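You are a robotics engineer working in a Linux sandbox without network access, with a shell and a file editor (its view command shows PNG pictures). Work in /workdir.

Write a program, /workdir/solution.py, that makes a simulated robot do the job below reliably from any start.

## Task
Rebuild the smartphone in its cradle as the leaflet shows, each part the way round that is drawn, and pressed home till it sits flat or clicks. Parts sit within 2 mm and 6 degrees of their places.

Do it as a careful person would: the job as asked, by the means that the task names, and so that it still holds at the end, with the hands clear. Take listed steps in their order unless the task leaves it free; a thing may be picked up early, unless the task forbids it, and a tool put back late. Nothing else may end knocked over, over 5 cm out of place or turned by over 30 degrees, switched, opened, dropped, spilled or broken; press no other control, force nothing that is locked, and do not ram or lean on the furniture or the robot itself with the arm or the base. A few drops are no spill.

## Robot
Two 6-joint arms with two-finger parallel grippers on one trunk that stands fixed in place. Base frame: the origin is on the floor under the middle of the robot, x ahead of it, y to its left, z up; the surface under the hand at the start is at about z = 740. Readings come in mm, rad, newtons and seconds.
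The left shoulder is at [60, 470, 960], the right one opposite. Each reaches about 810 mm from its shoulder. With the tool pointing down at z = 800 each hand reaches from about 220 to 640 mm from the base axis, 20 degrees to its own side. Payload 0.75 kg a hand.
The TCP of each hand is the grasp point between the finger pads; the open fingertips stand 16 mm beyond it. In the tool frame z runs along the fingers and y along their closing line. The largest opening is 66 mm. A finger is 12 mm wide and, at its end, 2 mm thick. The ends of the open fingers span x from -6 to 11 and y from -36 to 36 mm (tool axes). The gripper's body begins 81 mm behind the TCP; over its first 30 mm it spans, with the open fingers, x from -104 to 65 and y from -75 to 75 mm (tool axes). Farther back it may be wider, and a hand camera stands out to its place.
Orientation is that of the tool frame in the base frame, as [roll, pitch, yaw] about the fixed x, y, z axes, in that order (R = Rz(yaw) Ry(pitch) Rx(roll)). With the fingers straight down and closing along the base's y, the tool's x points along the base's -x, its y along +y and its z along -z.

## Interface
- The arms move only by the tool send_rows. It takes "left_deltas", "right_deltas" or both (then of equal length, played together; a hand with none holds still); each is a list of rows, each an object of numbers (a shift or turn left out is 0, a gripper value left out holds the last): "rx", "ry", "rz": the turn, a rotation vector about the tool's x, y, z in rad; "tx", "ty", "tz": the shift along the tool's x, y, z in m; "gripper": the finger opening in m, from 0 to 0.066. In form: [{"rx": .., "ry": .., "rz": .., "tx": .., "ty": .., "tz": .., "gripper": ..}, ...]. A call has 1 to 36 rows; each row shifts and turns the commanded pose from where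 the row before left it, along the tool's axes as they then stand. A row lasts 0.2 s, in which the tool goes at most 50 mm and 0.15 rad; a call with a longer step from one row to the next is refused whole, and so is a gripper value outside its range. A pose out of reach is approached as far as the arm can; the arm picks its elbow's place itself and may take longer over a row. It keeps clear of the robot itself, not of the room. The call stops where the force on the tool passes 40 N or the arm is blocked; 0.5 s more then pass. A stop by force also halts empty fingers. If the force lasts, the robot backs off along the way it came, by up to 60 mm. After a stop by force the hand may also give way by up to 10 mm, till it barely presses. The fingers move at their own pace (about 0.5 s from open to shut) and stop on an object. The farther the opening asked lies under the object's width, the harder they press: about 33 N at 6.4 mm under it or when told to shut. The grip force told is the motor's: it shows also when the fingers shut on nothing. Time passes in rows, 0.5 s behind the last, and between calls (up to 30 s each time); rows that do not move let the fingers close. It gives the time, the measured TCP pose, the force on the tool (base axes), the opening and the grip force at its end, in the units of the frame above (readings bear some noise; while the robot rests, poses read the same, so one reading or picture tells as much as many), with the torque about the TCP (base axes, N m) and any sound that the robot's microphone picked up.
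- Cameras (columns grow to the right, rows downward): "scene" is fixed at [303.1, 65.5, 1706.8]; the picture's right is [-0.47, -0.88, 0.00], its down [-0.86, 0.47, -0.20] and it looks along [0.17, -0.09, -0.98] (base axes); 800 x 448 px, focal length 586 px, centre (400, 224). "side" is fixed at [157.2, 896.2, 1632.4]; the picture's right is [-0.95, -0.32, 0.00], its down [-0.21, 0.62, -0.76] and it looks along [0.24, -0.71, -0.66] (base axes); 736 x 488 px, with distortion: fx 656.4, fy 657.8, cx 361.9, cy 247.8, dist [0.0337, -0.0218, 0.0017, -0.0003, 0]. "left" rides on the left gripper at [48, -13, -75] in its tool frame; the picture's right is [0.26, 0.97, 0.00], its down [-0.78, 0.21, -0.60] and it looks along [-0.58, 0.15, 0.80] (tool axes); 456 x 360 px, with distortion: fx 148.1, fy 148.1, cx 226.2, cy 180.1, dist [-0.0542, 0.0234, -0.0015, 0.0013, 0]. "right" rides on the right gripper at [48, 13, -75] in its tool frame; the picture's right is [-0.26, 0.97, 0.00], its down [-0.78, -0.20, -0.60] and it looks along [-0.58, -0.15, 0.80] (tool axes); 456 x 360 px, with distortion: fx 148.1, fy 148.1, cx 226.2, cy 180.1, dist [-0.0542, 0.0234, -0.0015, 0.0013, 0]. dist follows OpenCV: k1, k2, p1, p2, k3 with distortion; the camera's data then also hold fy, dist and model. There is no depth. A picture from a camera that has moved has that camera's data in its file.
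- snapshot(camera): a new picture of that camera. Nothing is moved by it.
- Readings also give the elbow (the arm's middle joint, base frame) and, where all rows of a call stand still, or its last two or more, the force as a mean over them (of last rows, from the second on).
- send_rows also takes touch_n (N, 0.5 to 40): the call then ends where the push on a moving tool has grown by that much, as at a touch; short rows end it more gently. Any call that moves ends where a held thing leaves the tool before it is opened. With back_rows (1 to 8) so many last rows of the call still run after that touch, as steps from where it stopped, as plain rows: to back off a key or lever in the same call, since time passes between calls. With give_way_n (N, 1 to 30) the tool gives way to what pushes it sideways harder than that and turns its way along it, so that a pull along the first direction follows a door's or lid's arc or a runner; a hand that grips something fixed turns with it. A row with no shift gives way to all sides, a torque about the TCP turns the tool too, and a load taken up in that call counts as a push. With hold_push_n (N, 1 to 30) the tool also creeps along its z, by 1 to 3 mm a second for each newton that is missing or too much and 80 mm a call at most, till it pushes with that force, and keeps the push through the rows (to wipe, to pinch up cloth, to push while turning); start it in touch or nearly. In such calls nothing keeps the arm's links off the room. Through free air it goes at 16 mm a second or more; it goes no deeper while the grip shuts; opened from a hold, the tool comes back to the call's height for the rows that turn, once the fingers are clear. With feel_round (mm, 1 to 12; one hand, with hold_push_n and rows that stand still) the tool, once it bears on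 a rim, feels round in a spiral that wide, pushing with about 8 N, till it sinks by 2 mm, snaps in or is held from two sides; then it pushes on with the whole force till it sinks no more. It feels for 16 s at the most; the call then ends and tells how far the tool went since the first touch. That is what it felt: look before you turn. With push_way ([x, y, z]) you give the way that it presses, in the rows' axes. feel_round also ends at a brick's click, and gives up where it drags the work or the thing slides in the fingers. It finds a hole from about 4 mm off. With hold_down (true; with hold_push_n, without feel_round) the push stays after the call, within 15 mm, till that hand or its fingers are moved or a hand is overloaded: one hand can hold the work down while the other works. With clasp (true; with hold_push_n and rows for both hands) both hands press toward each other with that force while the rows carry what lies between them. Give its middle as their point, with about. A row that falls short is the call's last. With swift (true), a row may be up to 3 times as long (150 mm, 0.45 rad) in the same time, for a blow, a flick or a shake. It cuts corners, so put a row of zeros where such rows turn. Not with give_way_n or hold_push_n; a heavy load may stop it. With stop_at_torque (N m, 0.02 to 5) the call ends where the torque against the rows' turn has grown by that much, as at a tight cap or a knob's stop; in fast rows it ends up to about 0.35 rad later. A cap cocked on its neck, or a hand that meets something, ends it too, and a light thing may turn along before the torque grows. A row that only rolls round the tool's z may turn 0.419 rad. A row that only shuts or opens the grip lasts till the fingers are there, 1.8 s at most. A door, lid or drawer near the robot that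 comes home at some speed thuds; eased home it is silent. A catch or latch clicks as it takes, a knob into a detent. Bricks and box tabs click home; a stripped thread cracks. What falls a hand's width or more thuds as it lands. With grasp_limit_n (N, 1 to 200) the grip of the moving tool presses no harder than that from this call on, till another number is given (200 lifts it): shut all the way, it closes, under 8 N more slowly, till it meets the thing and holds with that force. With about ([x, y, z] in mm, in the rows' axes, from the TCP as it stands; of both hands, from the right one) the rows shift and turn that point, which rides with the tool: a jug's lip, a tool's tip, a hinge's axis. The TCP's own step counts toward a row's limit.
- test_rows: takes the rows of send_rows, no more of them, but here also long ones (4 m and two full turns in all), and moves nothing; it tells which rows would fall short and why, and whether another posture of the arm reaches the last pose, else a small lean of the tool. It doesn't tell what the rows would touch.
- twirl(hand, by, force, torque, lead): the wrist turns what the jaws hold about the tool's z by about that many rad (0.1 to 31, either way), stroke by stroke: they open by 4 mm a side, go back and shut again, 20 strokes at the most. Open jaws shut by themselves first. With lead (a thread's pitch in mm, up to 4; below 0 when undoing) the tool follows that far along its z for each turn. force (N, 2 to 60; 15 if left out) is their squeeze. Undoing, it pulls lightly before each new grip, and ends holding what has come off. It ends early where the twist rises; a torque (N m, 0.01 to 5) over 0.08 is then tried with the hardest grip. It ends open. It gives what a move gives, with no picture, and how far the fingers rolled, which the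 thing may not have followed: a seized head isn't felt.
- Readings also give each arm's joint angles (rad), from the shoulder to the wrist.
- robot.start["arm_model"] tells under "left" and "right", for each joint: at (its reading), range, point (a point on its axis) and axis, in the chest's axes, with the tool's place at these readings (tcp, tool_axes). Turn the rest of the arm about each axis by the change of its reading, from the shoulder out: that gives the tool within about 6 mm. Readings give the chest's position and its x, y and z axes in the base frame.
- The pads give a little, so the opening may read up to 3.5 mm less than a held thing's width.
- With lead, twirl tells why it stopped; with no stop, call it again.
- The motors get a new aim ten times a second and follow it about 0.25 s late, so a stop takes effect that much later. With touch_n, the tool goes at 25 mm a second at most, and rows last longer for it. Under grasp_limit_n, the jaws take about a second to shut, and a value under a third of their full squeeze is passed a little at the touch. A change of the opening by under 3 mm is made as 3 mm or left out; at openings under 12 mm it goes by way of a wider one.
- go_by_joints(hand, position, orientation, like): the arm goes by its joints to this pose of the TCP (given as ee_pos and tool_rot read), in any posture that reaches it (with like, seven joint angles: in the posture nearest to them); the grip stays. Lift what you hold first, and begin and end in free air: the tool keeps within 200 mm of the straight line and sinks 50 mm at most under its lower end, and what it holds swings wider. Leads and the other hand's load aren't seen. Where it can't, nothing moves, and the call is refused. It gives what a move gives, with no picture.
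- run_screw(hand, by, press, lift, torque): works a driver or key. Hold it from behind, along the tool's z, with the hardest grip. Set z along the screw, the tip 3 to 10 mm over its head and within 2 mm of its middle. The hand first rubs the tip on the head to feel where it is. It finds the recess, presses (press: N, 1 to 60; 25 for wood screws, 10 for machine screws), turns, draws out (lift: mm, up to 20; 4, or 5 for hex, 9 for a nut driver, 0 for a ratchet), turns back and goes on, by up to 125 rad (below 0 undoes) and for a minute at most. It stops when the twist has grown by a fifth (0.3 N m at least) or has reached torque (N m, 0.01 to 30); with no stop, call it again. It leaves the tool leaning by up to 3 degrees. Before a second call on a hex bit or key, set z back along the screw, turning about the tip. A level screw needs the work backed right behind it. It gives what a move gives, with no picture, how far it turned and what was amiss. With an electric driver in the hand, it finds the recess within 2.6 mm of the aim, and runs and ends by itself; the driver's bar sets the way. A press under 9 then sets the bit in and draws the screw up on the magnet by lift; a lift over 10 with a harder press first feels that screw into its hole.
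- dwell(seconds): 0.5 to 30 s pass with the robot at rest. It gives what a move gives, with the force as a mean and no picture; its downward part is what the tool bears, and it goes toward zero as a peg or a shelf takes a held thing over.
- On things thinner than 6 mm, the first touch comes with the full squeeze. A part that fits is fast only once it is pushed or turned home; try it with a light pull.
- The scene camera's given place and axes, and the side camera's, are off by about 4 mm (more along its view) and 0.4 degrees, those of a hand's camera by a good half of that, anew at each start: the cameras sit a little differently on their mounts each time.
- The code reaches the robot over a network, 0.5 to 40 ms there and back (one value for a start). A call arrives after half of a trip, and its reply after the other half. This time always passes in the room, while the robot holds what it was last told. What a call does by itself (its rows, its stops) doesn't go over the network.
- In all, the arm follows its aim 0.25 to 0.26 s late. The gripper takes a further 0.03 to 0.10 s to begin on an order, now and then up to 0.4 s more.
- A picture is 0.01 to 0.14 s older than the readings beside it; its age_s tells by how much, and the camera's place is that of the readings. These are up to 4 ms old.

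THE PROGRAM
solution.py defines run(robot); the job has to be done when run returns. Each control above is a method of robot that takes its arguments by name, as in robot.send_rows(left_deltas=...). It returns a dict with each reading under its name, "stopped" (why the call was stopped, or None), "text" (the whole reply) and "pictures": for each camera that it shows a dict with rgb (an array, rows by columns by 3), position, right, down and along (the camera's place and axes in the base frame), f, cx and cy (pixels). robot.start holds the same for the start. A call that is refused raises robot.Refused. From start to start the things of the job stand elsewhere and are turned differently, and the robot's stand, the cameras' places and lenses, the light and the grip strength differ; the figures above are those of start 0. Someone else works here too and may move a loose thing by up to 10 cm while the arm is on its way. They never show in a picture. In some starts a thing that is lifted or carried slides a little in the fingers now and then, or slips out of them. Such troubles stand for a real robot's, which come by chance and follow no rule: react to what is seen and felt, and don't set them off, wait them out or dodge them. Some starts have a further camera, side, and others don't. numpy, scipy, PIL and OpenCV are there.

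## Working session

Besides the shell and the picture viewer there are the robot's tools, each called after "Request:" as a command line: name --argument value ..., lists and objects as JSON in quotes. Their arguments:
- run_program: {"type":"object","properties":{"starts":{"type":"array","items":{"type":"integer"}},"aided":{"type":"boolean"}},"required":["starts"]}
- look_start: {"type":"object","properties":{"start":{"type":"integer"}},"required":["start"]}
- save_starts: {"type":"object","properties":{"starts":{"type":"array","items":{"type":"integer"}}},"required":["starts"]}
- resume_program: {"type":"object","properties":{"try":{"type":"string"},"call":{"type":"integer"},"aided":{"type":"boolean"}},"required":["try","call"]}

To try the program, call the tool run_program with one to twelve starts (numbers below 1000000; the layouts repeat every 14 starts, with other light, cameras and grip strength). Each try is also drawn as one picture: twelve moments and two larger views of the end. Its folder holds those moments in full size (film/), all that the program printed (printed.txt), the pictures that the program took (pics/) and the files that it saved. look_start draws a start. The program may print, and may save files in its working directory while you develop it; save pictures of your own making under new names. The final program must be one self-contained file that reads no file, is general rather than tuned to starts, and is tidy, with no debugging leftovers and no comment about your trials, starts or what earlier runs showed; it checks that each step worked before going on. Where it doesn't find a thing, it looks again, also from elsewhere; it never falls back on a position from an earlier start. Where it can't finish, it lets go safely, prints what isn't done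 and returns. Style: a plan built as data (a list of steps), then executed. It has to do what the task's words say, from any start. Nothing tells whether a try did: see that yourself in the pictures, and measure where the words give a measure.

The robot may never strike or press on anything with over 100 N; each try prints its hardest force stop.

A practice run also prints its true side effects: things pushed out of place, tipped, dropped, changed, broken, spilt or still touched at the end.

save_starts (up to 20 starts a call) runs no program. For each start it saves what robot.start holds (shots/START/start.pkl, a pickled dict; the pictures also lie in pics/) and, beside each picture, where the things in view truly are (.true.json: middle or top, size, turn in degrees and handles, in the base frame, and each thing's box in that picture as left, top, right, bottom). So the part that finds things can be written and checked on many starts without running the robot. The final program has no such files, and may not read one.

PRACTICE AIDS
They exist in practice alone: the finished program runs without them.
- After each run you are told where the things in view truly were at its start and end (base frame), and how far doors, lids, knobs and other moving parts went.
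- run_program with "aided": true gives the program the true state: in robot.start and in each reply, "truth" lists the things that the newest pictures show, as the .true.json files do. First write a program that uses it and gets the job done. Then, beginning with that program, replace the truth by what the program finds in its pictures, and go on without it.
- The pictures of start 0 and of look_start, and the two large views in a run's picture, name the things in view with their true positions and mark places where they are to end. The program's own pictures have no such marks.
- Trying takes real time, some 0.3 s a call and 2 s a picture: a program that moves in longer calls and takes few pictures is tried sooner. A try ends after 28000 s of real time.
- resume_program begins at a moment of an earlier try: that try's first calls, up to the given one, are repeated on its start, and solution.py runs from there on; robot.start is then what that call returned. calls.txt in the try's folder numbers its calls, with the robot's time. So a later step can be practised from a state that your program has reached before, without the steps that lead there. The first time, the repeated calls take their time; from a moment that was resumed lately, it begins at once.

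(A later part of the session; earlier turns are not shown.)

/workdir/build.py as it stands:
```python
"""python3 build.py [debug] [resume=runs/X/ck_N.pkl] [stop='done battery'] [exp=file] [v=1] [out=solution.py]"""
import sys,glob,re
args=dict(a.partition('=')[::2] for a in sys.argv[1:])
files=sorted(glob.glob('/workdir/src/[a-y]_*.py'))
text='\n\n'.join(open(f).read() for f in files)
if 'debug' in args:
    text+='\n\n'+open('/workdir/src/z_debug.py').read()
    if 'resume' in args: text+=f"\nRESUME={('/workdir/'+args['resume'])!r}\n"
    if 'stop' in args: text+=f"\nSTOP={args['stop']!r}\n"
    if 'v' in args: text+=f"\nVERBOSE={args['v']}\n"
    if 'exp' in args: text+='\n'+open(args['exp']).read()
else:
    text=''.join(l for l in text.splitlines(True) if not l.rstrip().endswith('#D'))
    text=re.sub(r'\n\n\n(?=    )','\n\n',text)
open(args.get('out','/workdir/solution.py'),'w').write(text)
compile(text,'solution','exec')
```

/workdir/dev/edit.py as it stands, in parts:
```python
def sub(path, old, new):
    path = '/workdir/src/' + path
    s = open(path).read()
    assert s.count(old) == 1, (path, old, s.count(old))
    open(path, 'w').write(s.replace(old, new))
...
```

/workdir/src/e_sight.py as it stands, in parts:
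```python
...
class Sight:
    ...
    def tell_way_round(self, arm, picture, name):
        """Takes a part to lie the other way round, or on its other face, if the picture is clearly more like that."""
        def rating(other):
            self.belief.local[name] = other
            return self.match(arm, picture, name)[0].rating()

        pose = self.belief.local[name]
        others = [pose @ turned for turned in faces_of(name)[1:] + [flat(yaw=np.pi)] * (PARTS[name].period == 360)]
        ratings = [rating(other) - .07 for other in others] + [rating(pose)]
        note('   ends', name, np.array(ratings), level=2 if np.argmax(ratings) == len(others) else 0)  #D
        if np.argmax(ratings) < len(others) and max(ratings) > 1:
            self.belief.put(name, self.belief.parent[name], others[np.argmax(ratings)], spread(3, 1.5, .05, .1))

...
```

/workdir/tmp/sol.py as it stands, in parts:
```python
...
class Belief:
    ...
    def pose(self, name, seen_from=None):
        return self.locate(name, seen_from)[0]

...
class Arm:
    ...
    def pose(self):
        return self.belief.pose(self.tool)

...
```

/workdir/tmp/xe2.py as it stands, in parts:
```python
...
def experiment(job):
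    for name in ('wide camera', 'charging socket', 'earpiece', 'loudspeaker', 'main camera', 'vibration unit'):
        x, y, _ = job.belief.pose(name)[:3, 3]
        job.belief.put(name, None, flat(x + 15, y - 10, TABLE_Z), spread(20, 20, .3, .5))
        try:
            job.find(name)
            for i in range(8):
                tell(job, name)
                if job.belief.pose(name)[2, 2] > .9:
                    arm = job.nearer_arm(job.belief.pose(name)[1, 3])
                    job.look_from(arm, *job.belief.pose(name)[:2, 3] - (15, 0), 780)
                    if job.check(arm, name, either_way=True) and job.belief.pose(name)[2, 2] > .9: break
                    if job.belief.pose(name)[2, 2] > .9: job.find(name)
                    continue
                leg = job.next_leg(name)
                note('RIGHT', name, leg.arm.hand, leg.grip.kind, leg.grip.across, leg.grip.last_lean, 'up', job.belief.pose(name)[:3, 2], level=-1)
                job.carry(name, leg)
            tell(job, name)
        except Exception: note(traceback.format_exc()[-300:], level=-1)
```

```bash
cd /workdir; cat src/d_arm.py
```

```text
# ------------------------------------------------------------------------------------------------ belief

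class Belief:
    """A Kalman filter over the arms' joint offsets and the poses of things, each relative to its parent."""

    def __init__(self):
        self.local, self.parent, self.slot, self.readings = {}, {}, {}, {}
        self.cov = np.zeros((0, 0))

    def put(self, name, parent, value, sigma):
        if name not in self.slot:
            self.slot[name] = slice(len(self.cov), len(self.cov) + 6)
            self.cov = np.pad(self.cov, (0, 6))
        self.local[name], self.parent[name] = value, parent
        self.cov[self.slot[name]] = self.cov[:, self.slot[name]] = 0
        self.loosen(name, sigma)

    def loosen(self, name, sigma):
        self.cov[self.slot[name], self.slot[name]] += np.diag(np.square(sigma))

    def fade(self, name, keep, sigma):
        self.local[name] = twist(keep * untwist(self.local[name]))
        self.cov[self.slot[name]] *= keep
        self.cov[:, self.slot[name]] *= keep
        self.loosen(name, sigma * np.sqrt(1 - keep ** 2))

    def locate(self, name, seen_from=None):
        """A pose, and how it changes with the state, in its own axes."""
        T, J = np.eye(4), np.zeros((6, len(self.cov)))
        if name is not None:
            local, own = self.local[name], np.eye(6)
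            if name in self.readings:
                remainder, angles = self.readings[name]
                local, own = forward(angles + self.local[name])
                local = remainder @ local
            T, J = self.locate(self.parent[name])
            T, J = T @ local, adjoint(inv(local)) @ J
            J[:, self.slot[name]] += own
        if seen_from is not None:
            origin, K = self.locate(seen_from)
            T = inv(origin) @ T
            J = J - adjoint(inv(T)) @ K
        return T, J

    def pose(self, name, seen_from=None):
        return self.locate(name, seen_from)[0]

    def hand_over(self, name, parent, sigma):
        T, J = self.locate(name, parent)
        self.cov[self.slot[name]] = J @ self.cov
        self.cov[:, self.slot[name]] = self.cov @ J.T
        self.local[name], self.parent[name] = T, parent
        self.loosen(name, sigma)

    def learn(self, J, prior, shift, information):
        """Takes in that the quantity J, expected within the covariance prior, is best estimated as shift."""
        gain = self.cov @ J.T @ np.linalg.inv(prior)
        step = gain @ shift
        self.cov -= gain @ (prior - np.linalg.inv(np.linalg.inv(prior) + information)) @ gain.T
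        self.cov = (self.cov + self.cov.T) / 2
        for name, slot in self.slot.items():
            self.local[name] = self.local[name] + step[slot] if name in self.readings else self.local[name] @ twist(step[slot])

    def family(self, name, without=()):
        children = [child for child, parent in self.parent.items() if parent == name and child not in without]
        return [name] + [member for child in children for member in self.family(child, without)]


# ------------------------------------------------------------------------------------------------ arms

SIDE = {'left': 1, 'right': -1}
SHOULDER = {hand: np.array([60., 470. * side, 960.]) for hand, side in SIDE.items()}
LINKS = [(0, 0, 0), (0, 0, 0), (59.55, 0, 300), (300, 0, 0), (0, 0, 0), (0, 0, 0)]
AXES = np.eye(3)[[2, 1, 1, 0, 1, 0]]
WRIST_TO_TOOL = pose_of([[0, 0, 1], [0, 1, 0], [-1, 0, 0]], (199.7, 0, 0))
JOINT_STOPS = np.array([(-3.05, -1.8, .25, -3.05, -1.8, -3.04), (3.05, 1.215, 3.1, 3.05, 2.19, 3.04)])
WORKING_RANGE = np.array([(-2.5, -1.5, .5, -2.2, .2, -2.9), (2.5, 1.175, 2.7, 2.2, 2.05, 2.9)])
STAND_FRONT, STAND_TOP, WRIST_RADIUS = 212., 828., 52.
FRICTION = np.array([7, 16, 11, 4, 4, 5]) * 1e-3
STIFFNESS = np.array([75, 200, 170, 23, 28, 10]) * 1e3
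LEVERS = spread(1, 1, 200, 200)
WOBBLE = spread(.5, .5, .005, .005)
TIP = np.array([3.5, 0, 16.6])
HAND_OUTLINE = np.array([(x, side * y, z) for x, y, z in ((-104, 35, -96), (65, 40, -81), (0, 75, -81), (3.5, 36, 16.6))
                         for side in (-1, 1)])
HAND_BACK = np.array(list(product([65], range(-45, 46, 9), (-70, -81, -92))))


def forward(angles):
    """The tool's pose from the shoulder at these joint angles, and its Jacobian in the tool's own axes."""
    T, points, axes = np.eye(4), [], []
    for angle, axis, link in zip(angles - (0, 0, np.pi / 2, 0, 0, 0), AXES, LINKS):
        T = T @ pose_of(turn(axis * angle), link)
        points.append(T[:3, 3])
        axes.append(T[:3, :3] @ axis)
    T = T @ WRIST_TO_TOOL
    return T, np.hstack([np.cross(axes, T[:3, 3] - points) @ T[:3, :3], axes @ T[:3, :3]]).T


def backward(T):
    """Joint angles (elbow up, wrist bent down) for a tool pose; out of reach, the elbow comes out too straight."""
    wrist = T @ inv(WRIST_TO_TOOL)
    x, y, z = wrist[:3, 3]
    upper, fore, crook = np.hypot(*LINKS[2][::2]), LINKS[3][0], np.arctan2(*LINKS[2][::2])
    bend = np.arccos(np.clip((x * x + y * y + z * z - upper ** 2 - fore ** 2) / (2 * upper * fore), -1, 1))
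    waist = np.arctan2(y, x)
    shoulder = np.arctan2(np.hypot(x, y), z) - np.arctan2(fore * np.sin(bend), upper + fore * np.cos(bend)) - crook
    R = (turn([0, 0, waist]) @ turn([0, shoulder + bend + crook - np.pi / 2, 0])).T @ wrist[:3, :3]
    return np.array([waist, shoulder, bend + crook,
                     np.arctan2(R[1, 0], -R[2, 0]), np.arccos(np.clip(R[0, 0], -1, 1)), np.arctan2(R[0, 1], R[0, 2])])


def tip_jacobian(angles):
    tool, J = forward(angles)
    return tool[:3, :3] @ (adjoint(pose_of(None, -TIP)) @ J)[:3]


def leaning(heading, lean, height=0.):
    """The tool's pose when the fingers point toward heading, lean from the plumb line and end at this height."""
    R = turn([0, 0, heading]) @ turn([0, -lean, 0]) @ np.diag([1., -1, -1])
    point = TIP - (5 * np.clip(lean / .4, -1, 1), 0, 0)
    lowest = min(R[2] @ (TIP + (x, 0, 0) - point) for x in (-6, 6))
    return pose_of(R, (0, 0, height - lowest) - R @ point)


def row_between(A, B):
    step = untwist(inv(A) @ B) * (1e-3, 1e-3, 1e-3, 1, 1, 1)
    return dict(zip(('tx', 'ty', 'tz', 'rx', 'ry', 'rz'), map(float, step)))


class Dropped(Exception):
    pass


class Arm:
    """Leads one soft arm by the aims of its joints, allowing for their friction and for the sag it has met."""

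    def __init__(self, robot, belief, hand):
        self.robot, self.belief, self.hand = robot, belief, hand
        self.base, self.joints, self.tool, self.camera = (f'{hand} {what}' for what in ('base', 'joints', 'tool', 'camera'))
        self.sag, self.read, self.blur, self.heard, self.holding = spread(0, 3, 0, 0), None, .7, Counter(), 0.
        belief.put(self.base, None, pose_of(None, SHOULDER[hand]), spread(5, .5, .0005, .001))
        belief.put(self.joints, self.base, np.zeros(6), [.012, .008, .008, .05, .05, .05])
        belief.put(self.tool, self.joints, np.eye(4), WOBBLE)
        self.take(robot.start)
        self.aim = self.angles
        mount = inv(self.read) @ Picture(robot.start['pictures'][hand]).pose
        belief.put(self.camera, self.tool, mount, spread(2.2, 2.2, .006, .006))

    def take(self, reply):
        """Takes in the readings of a reply."""
        def told(what):
            return np.array(reply[f'{self.hand}_{what}'], float)

        read = pose_of(Rotation.from_euler('xyz', told('tool_rot')).as_matrix(), told('ee_pos'))
        if self.read is not None:
            moved = untwist(inv(self.read) @ read) * LEVERS
            self.belief.fade(self.tool, np.exp(-np.linalg.norm(moved) / 200), WOBBLE)
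        mirror = np.array([-1, 1, 1, -1, 1, -1]) if self.hand == 'left' else 1
        self.read, self.angles, self.opening = read, told('joint angles')[[0, 1, 3, 4, 5, 6]] * mirror, float(told('grip_width'))
        self.belief.readings[self.joints] = pose_of(None, -SHOULDER[self.hand]) @ read @ inv(forward(self.angles)[0]), self.angles
        self.heard.update({sound: str(reply.get('heard')).count(sound) for sound in ('snap', 'click', 'pop')})
        self.force, self.time, self.reply = told('wrist_force'), reply['time_s'], {k: v for k, v in reply.items() if k not in ('pictures', 'truth', 'arm_model')}  #D
        news = [l for l in reply['text'].split('\n') if l and not l.startswith(('left_', 'right_', 'time_s', 'chest', 'truth')) and 'joints allow' not in l and 'stops so far' not in l]  #D
        if news and reply is not self.robot.start: note('NEWS', self.time, news)  #D

    def pose(self):
        return self.belief.pose(self.tool)

    def tip(self):
        return apply(self.pose(), TIP)

    def angles_for(self, T):
        """The joint readings at which the tool truly has this pose."""
        local = self.belief.local
        return backward(inv(local[self.base]) @ T @ inv(local[self.tool])) - local[self.joints]

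    def pose_at(self, angles):
        local = self.belief.local
        return local[self.base] @ forward(angles + local[self.joints])[0] @ local[self.tool]

    def reaches(self, T, spare=0.):
        wrist = (T @ inv(WRIST_TO_TOOL))[:3, 3] - WRIST_RADIUS
        angles, (x, _, z) = self.angles_for(T), np.vstack([apply(T, HAND_OUTLINE), wrist]).T
        in_range = (angles > WORKING_RANGE[0] + spare) & (angles < WORKING_RANGE[1] - spare)
        return bool(in_range.all() and np.all((x > STAND_FRONT) | (z > STAND_TOP)))

    def works_at(self, T, spare=0.):
        """Tells whether the hand can come down onto a pose from above."""
        return self.reaches(T, spare) and self.reaches(raised(T, 40), spare)

    def call(self, rows, **options):
        reply = self.robot.send_rows(**{self.hand + '_deltas': rows}, **options)
        self.take(reply)
        ran = not reply['stopped'] and 'out of reach' not in reply['text']
        if not ran:
            self.aim = self.angles
        if self.holding and ('left the tool' in reply['text'] or self.opening < self.holding - 2.5):
            self.holding = 0.
            raise Dropped
        return ran

    def send(self, aims, opening=None, rest=1, pace=1., **options):
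        """Leads the joints' aim through these angles; tells whether all of it ran."""
        legs = []
        for aim in np.clip(aims, *JOINT_STOPS):
            start, count, excess = legs[-1][1] if legs else self.aim, 1, 1
            while excess >= 1:
                count = int(np.ceil(count * excess))
                stops = [start + (aim - start) * i / count for i in range(count + 1)]
                poses = [forward(angles)[0] for angles in stops]
                steps = np.array([untwist(inv(A) @ B) for A, B in zip(poses, poses[1:])]).reshape(-1, 2, 3)
                excess = (np.linalg.norm(steps, axis=2) / (48, .145)).max() / pace
            legs += zip(map(row_between, poses, poses[1:]), stops[1:])
        if opening is not None:
            legs[0][0]['gripper'] = float(np.clip(opening / 1000, 0, .066))
        legs += [({}, legs[-1][1])] * rest
        for first in range(0, len(legs), 36):
            rows, stops = zip(*legs[first:first + 36])
            self.aim = stops[-1]
            if not self.call(list(rows), **options):
                return False
        return True

    def through(self, path):
        """The aims that lead the joints through these angles against their weight and friction."""
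        def against_sag(angles):
            T, J = forward(angles)
            J = np.vstack([T[:3, :3] @ J[:3], T[:3, :3] @ J[3:]]) * LEVERS[:, None]
            return np.linalg.solve(J.T @ J + 100 * np.eye(6), J.T @ (self.sag * LEVERS))

        return [now + against_sag(now) + FRICTION * np.clip((now - before) / .004, -1, 1)
                for before, now in zip([self.angles] + path, path)]

    def bracing(self, force):
        """What the aims must lie ahead of the joints for the fingertips to push with this force."""
        return np.dot(force, tip_jacobian(self.angles)) / STIFFNESS

    def lead(self, T, force):
        """Leads the tool a short way to a pose while the fingertips push with a force."""
        step = self.angles_for(T) - self.angles
        self.send([aim + self.bracing(force) for aim in self.through([self.angles + step * share for share in (.3, .7, 1)])], rest=2)

    def open(self, to, rest=1):
        """Moves the fingers in small steps; at their own pace they would flick light parts away."""
        self.holding, to = 0., np.clip(to, 0, 66)
        stops = np.linspace(self.opening, to, max(int(abs(to - self.opening) / 3.1), 1) + 1)[1:]
        self.call([{'gripper': float(min(opening / 1000, .066))} for opening in stops] + [{}] * rest)

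    def lift_off(self):
        """An aim at which the shoulder alone raises the hand a little; where all joints set off at once, it dips first."""
        aim = self.aim.copy()
        aim[1] = self.through([self.angles - (0, .005, 0, 0, 0, 0)])[0][1]
        return aim

    def rise(self, by, **options):
        T = self.pose()
        self.send([self.lift_off()] + self.through([self.angles_for(raised(T, by * share)) for share in (.4, 1)]), **options)

    def way_to(self, T, ceiling, load=()):
        """Joint angles that lead up, over and down to a pose, with the hand and its load above a height in between."""
        outline = np.vstack([HAND_OUTLINE, *load])

        def lifted(pose):
            return self.angles_for(raised(pose, max(ceiling - apply(pose, outline)[:, 2].min(), 0)))

        first, last = lifted(self.pose()), lifted(T)
        count = int(np.abs(last - first).max() / .27) + 1
        return [lifted(self.pose_at(first + (last - first) * i / count)) for i in range(count + 1)]

    def run_in(self, T, rise=8., way=(), learn=1., **options):
        """Comes down onto a pose with every joint turning its set way, so that friction holds each back alike each time.

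        Returns by how much the fingertips missed it."""
        goal = self.angles_for(T)
        J, wrist = tip_jacobian(goal), np.array([.016 * np.sign(goal[3]), .016, .012])
        run = np.r_[np.linalg.solve(J[:, :3], (0, 0, -rise) - J[:, 3:] @ wrist), wrist]
        ran = self.send([self.lift_off()] + self.through([*way] + [goal - share * run for share in (1, .7, .35, 0)]), **options)
        miss = apply(T, TIP) - self.tip()
        if ran and self.reaches(T, -.03):
            share = learn if len(way) or np.linalg.norm(miss) < 3.5 else learn / 2
            (A, _), (B, _) = forward(self.angles), forward(goal)
            error = np.r_[B[:3, 3] - A[:3, 3], untwist(B @ inv(A))[3:]]
            self.sag = np.clip(self.sag + share * error, -15 / LEVERS, 15 / LEVERS)
        note(f'   run t={self.time} miss', miss, T[:3, :3] @ untwist(inv(self.pose()) @ T)[3:] * 1e3, 'F', self.force, 'sag', (self.sag * (1, 1, 1, 1e3, 1e3, 1e3)).round(), 'q', self.angles, level=2)  #D
        return miss

    def settle(self, T, aside, height, rise=8., tries=10):
        """Runs in till the fingertips are within these distances of a pose, allowing a little more each time.

        Where they stop just short time after time, they rest on something, which will do for the height."""
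        short = 0
        for i in range(tries):
            miss = self.run_in(T, rise, learn=.4 if i else .7) / (1 + .08 * i)
            short = short + 1 if -2 < miss[2] < -height else 0
            if np.hypot(*miss[:2]) < aside and (abs(miss[2]) < height or short > 2):
                return True
        return False
```

```bash
cd /workdir; cat > tmp/ed.py <<'EOF'
from edit import *
sub('e_sight.py', """        pose = self.belief.local[name]
        others = [pose""", """        pose, margin = self.belief.local[name], .07 if abs(self.belief.pose(name)[2, 2]) > .5 else .4
        others = [pose""")
sub('e_sight.py', "rating(other) - .07 for other", "rating(other) - margin for other")
EOF
PYTHONPATH=dev python3 tmp/ed.py; sed -i "s/for name in ('wide camera', 'charging socket', 'earpiece', 'loudspeaker', 'main camera', 'vibration unit')/for name in ('earpiece', 'main camera', 'wide camera')/" tmp/xe2.py; python3 build.py debug resume=runs/094_start113/ck_175.pkl exp=tmp/xe2.py v=0; grep -c . runs/095_start113/printed.txt; head -12 runs/095_start113/printed.txt | cut -c1-200
```

```text
78
Traceback (most recent call last):
  File "solution.py", line 1798, in experiment
    job.find(name)
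    ~~~~~~~~^^^^^^
  File "solution.py", line 1185, in find
    raise Unfinished(f'the {name} was not found')
<run_path>.Unfinished: the wide camera was not found

FOUND charging socket [426.96  25.25 747.02 -46.2  -96.86  96.85] {'on_edge': True, 'radius': 75}
TRUTH charging socket [423.0, 22.0, 747.0] 38.0 90 [740.0, 754.0]
RIGHT charging socket left (1, 10) 18.0 -35 up [-0.78 -0.63 -0.  ]
TRUTH charging socket [398.0, -7.0, 743.0] 97.0 0 [740.0, 745.0]
```

Request:
resume_program --try "094_start113" --call 175 --aided true

```text
start 113: the program ran to its end; ended at 1147 s after 386 calls; force stops 0; side effects: none; picture: runs/096_start113/film.png
truly, at the start (base frame, mm): screen frame middle [525.0, 181.0, 756.0], turned -90.0 degrees; earpiece middle [600.0, -229.0, 755.0], turned -86.0 degrees; loudspeaker middle [536.0, -109.0, 756.0], turned -86.0 degrees; vibration unit middle [545.0, -233.0, 756.0], turned -86.0 degrees; main board middle [388.0, 181.0, 755.0], turned -90.0 degrees; flat battery pack middle [388.0, 271.0, 756.0], turned -90.0 degrees; main camera middle [591.0, -105.0, 756.0], turned -86.0 degrees; wide camera middle [595.0, -167.0, 756.0], turned -86.0 degrees; charging socket block middle [540.0, -171.0, 756.0], turned -86.0 degrees; chip shield middle [483.0, -140.0, 754.0], turned -86.0 degrees; card reader middle [488.0, -210.0, 754.0], turned -86.0 degrees; board cover middle [425.0, -134.0, 754.0], turned -86.0 degrees; speaker cover middle [432.0, -224.0, 754.0], turned -86.0 degrees; back cover middle [562.0, 311.0, 750.0], turned 135.0 degrees; wide parts mat middle [473.0, 226.0, 746.0], turned -90.0 degrees; module mat middle [510.0, -173.0, 746.0], turned -86.0 degrees
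truly, at the end (base frame, mm): screen frame middle [525.0, 181.0, 756.0], turned -90.0 degrees; earpiece middle [393.0, -11.0, 742.0], turned 173.0 degrees; loudspeaker middle [362.0, 38.0, 743.0], turned 167.0 degrees; vibration unit middle [376.0, 109.0, 745.0], turned 97.0 degrees; main board middle [385.0, 178.0, 755.0], turned -77.0 degrees; flat battery pack middle [388.0, 271.0, 756.0], turned -90.0 degrees; main camera middle [396.0, 63.0, 743.0], turned 96.0 degrees; wide camera middle [358.0, -33.0, 746.0], turned 172.0 degrees; charging socket block middle [432.0, 14.0, 747.0], turned 40.0 degrees; chip shield middle [483.0, -140.0, 754.0], turned -86.0 degrees; card reader middle [488.0, -210.0, 754.0], turned -86.0 degrees; board cover middle [432.0, -130.0, 754.0], turned -92.0 degrees; speaker cover middle [432.0, -223.0, 754.0], turned -86.0 degrees; back cover middle [562.0, 311.0, 750.0], turned 135.0 degrees; module mat middle [511.0, -173.0, 746.0], turned -86.0 degrees; wide parts mat middle [473.0, 226.0, 746.0], turned -90.0 degrees
FOUND earpiece [421.31  81.26 744.97 -74.08 -66.06 -74.08] {'on_edge': True, 'radius': 75}
TRUTH earpiece [419.0, 83.0, 745.0] 173.0 90 [740.0, 750.0]
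RIGHT earpiece left (1, 10) 18.0 -35 up [0.11 0.99 0.  ]
TRUTH earpiece [397.0, 0.0, 742.0] 7.0 180 [740.0, 745.0]
   ends earpiece [1.83 1.32]
TRUTH earpiece [397.0, 0.0, 742.0] 7.0 180 [740.0, 745.0]
RIGHT earpiece left (3, 44) 10 -65.0 up [-0.01 -0.   -1.  ]
   shut [-2.82  1.46 -4.15] width 27.7 of 10
TRUTH earpiece [397.0, 0.0, 742.0] 7.0 180 [740.0, 745.0]
RIGHT earpiece right (3, 44) 10 -65.0 up [-0.01  0.   -1.  ]
   shut [-1.39 -1.11 -3.8 ] width 27.6 of 10
TRUTH earpiece [397.0, 0.0, 742.0] 7.0 180 [740.0, 745.0]
RIGHT earpiece left (2, 36) 18 -73.0 up [-0.01  0.   -1.  ]
   shut [-0.53  0.02  1.1 ] width 35.8 of 18
TRUTH earpiece [397.0, 0.0, 742.0] 7.0 180 [740.0, 745.0]
RIGHT earpiece right (0, 44) 18 -65.0 up [-0.01 -0.01 -1.  ]
   shut [-1.25 -1.78 -3.3 ] width 11.8 of 18
TRUTH earpiece [396.0, 0.0, 742.0] 8.0 180 [740.0, 745.0]
RIGHT earpiece left (2, 44) 18 -65.0 up [-0.02  0.01 -1.  ]
TRUTH earpiece [393.0, -11.0, 742.0] 173.0 180 [740.0, 745.0]
   ends earpiece [1.9  1.07]
TRUTH earpiece [393.0, -11.0, 742.0] 173.0 180 [740.0, 745.0]
FOUND main camera [360.73  63.79 746.84 -89.91   5.06  -5.07] {'on_edge': True, 'radius': 75}
TRUTH main camera [359.0, 66.0, 747.0] 172.0 90 [740.0, 754.0]
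RIGHT main camera left (1, 10) 14.0 -35 up [ 0.11  0.99 -0.  ]
TRUTH main camera [375.0, -65.0, 743.0] -5.0 180 [740.0, 747.0]
   ends main camera [1.81 1.09]
TRUTH main camera [375.0, -65.0, 743.0] -5.0 180 [740.0, 747.0]
RIGHT main camera left (2, 44) 14 -65.0 up [-0.01 -0.   -1.  ]
TRUTH main camera [375.0, -69.0, 747.0] -98.0 90 [740.0, 754.0]
   ends main camera [0.82 0.48]
FOUND main camera [ 378.84  -64.42  746.86   -8.55 -123.17  123.17] {'on_edge': True, 'radius': 75}
TRUTH main camera [375.0, -69.0, 747.0] -98.0 90 [740.0, 754.0]
RIGHT main camera right (1, 10) 14.0 -35 up [-0.14 -0.99 -0.  ]
TRUTH main camera [396.0, 63.0, 743.0] 96.0 0 [740.0, 747.0]
TRUTH main camera [396.0, 63.0, 743.0] 96.0 0 [740.0, 747.0]
Traceback (most recent call last):
  File "solution.py", line 1798, in experiment
    job.find(name)
    ~~~~~~~~^^^^^^
  File "solution.py", line 1185, in find
    raise Unfinished(f'the {name} was not found')
<run_path>.Unfinished: the wide camera was not found

END calls 561 pictures 111 cpu 118
```

```bash
cd /workdir; cp -r src tmp/src_096; python3 build.py debug v=-1; cat tmp/s.sh
```

```text
python3 tmp/sum.py $(ls runs | grep "^$1_") | grep -v '^[a-z ]*: \([lr][-0-9/]*> \)\?[lr][-0-9/t]* \(D[-0-9.]*\|H[0-9/.]*\) ([0-9.,-]*)\( P[0-9]*+ ([0-9.,-]*)\)\? @[0-9]*$'
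```

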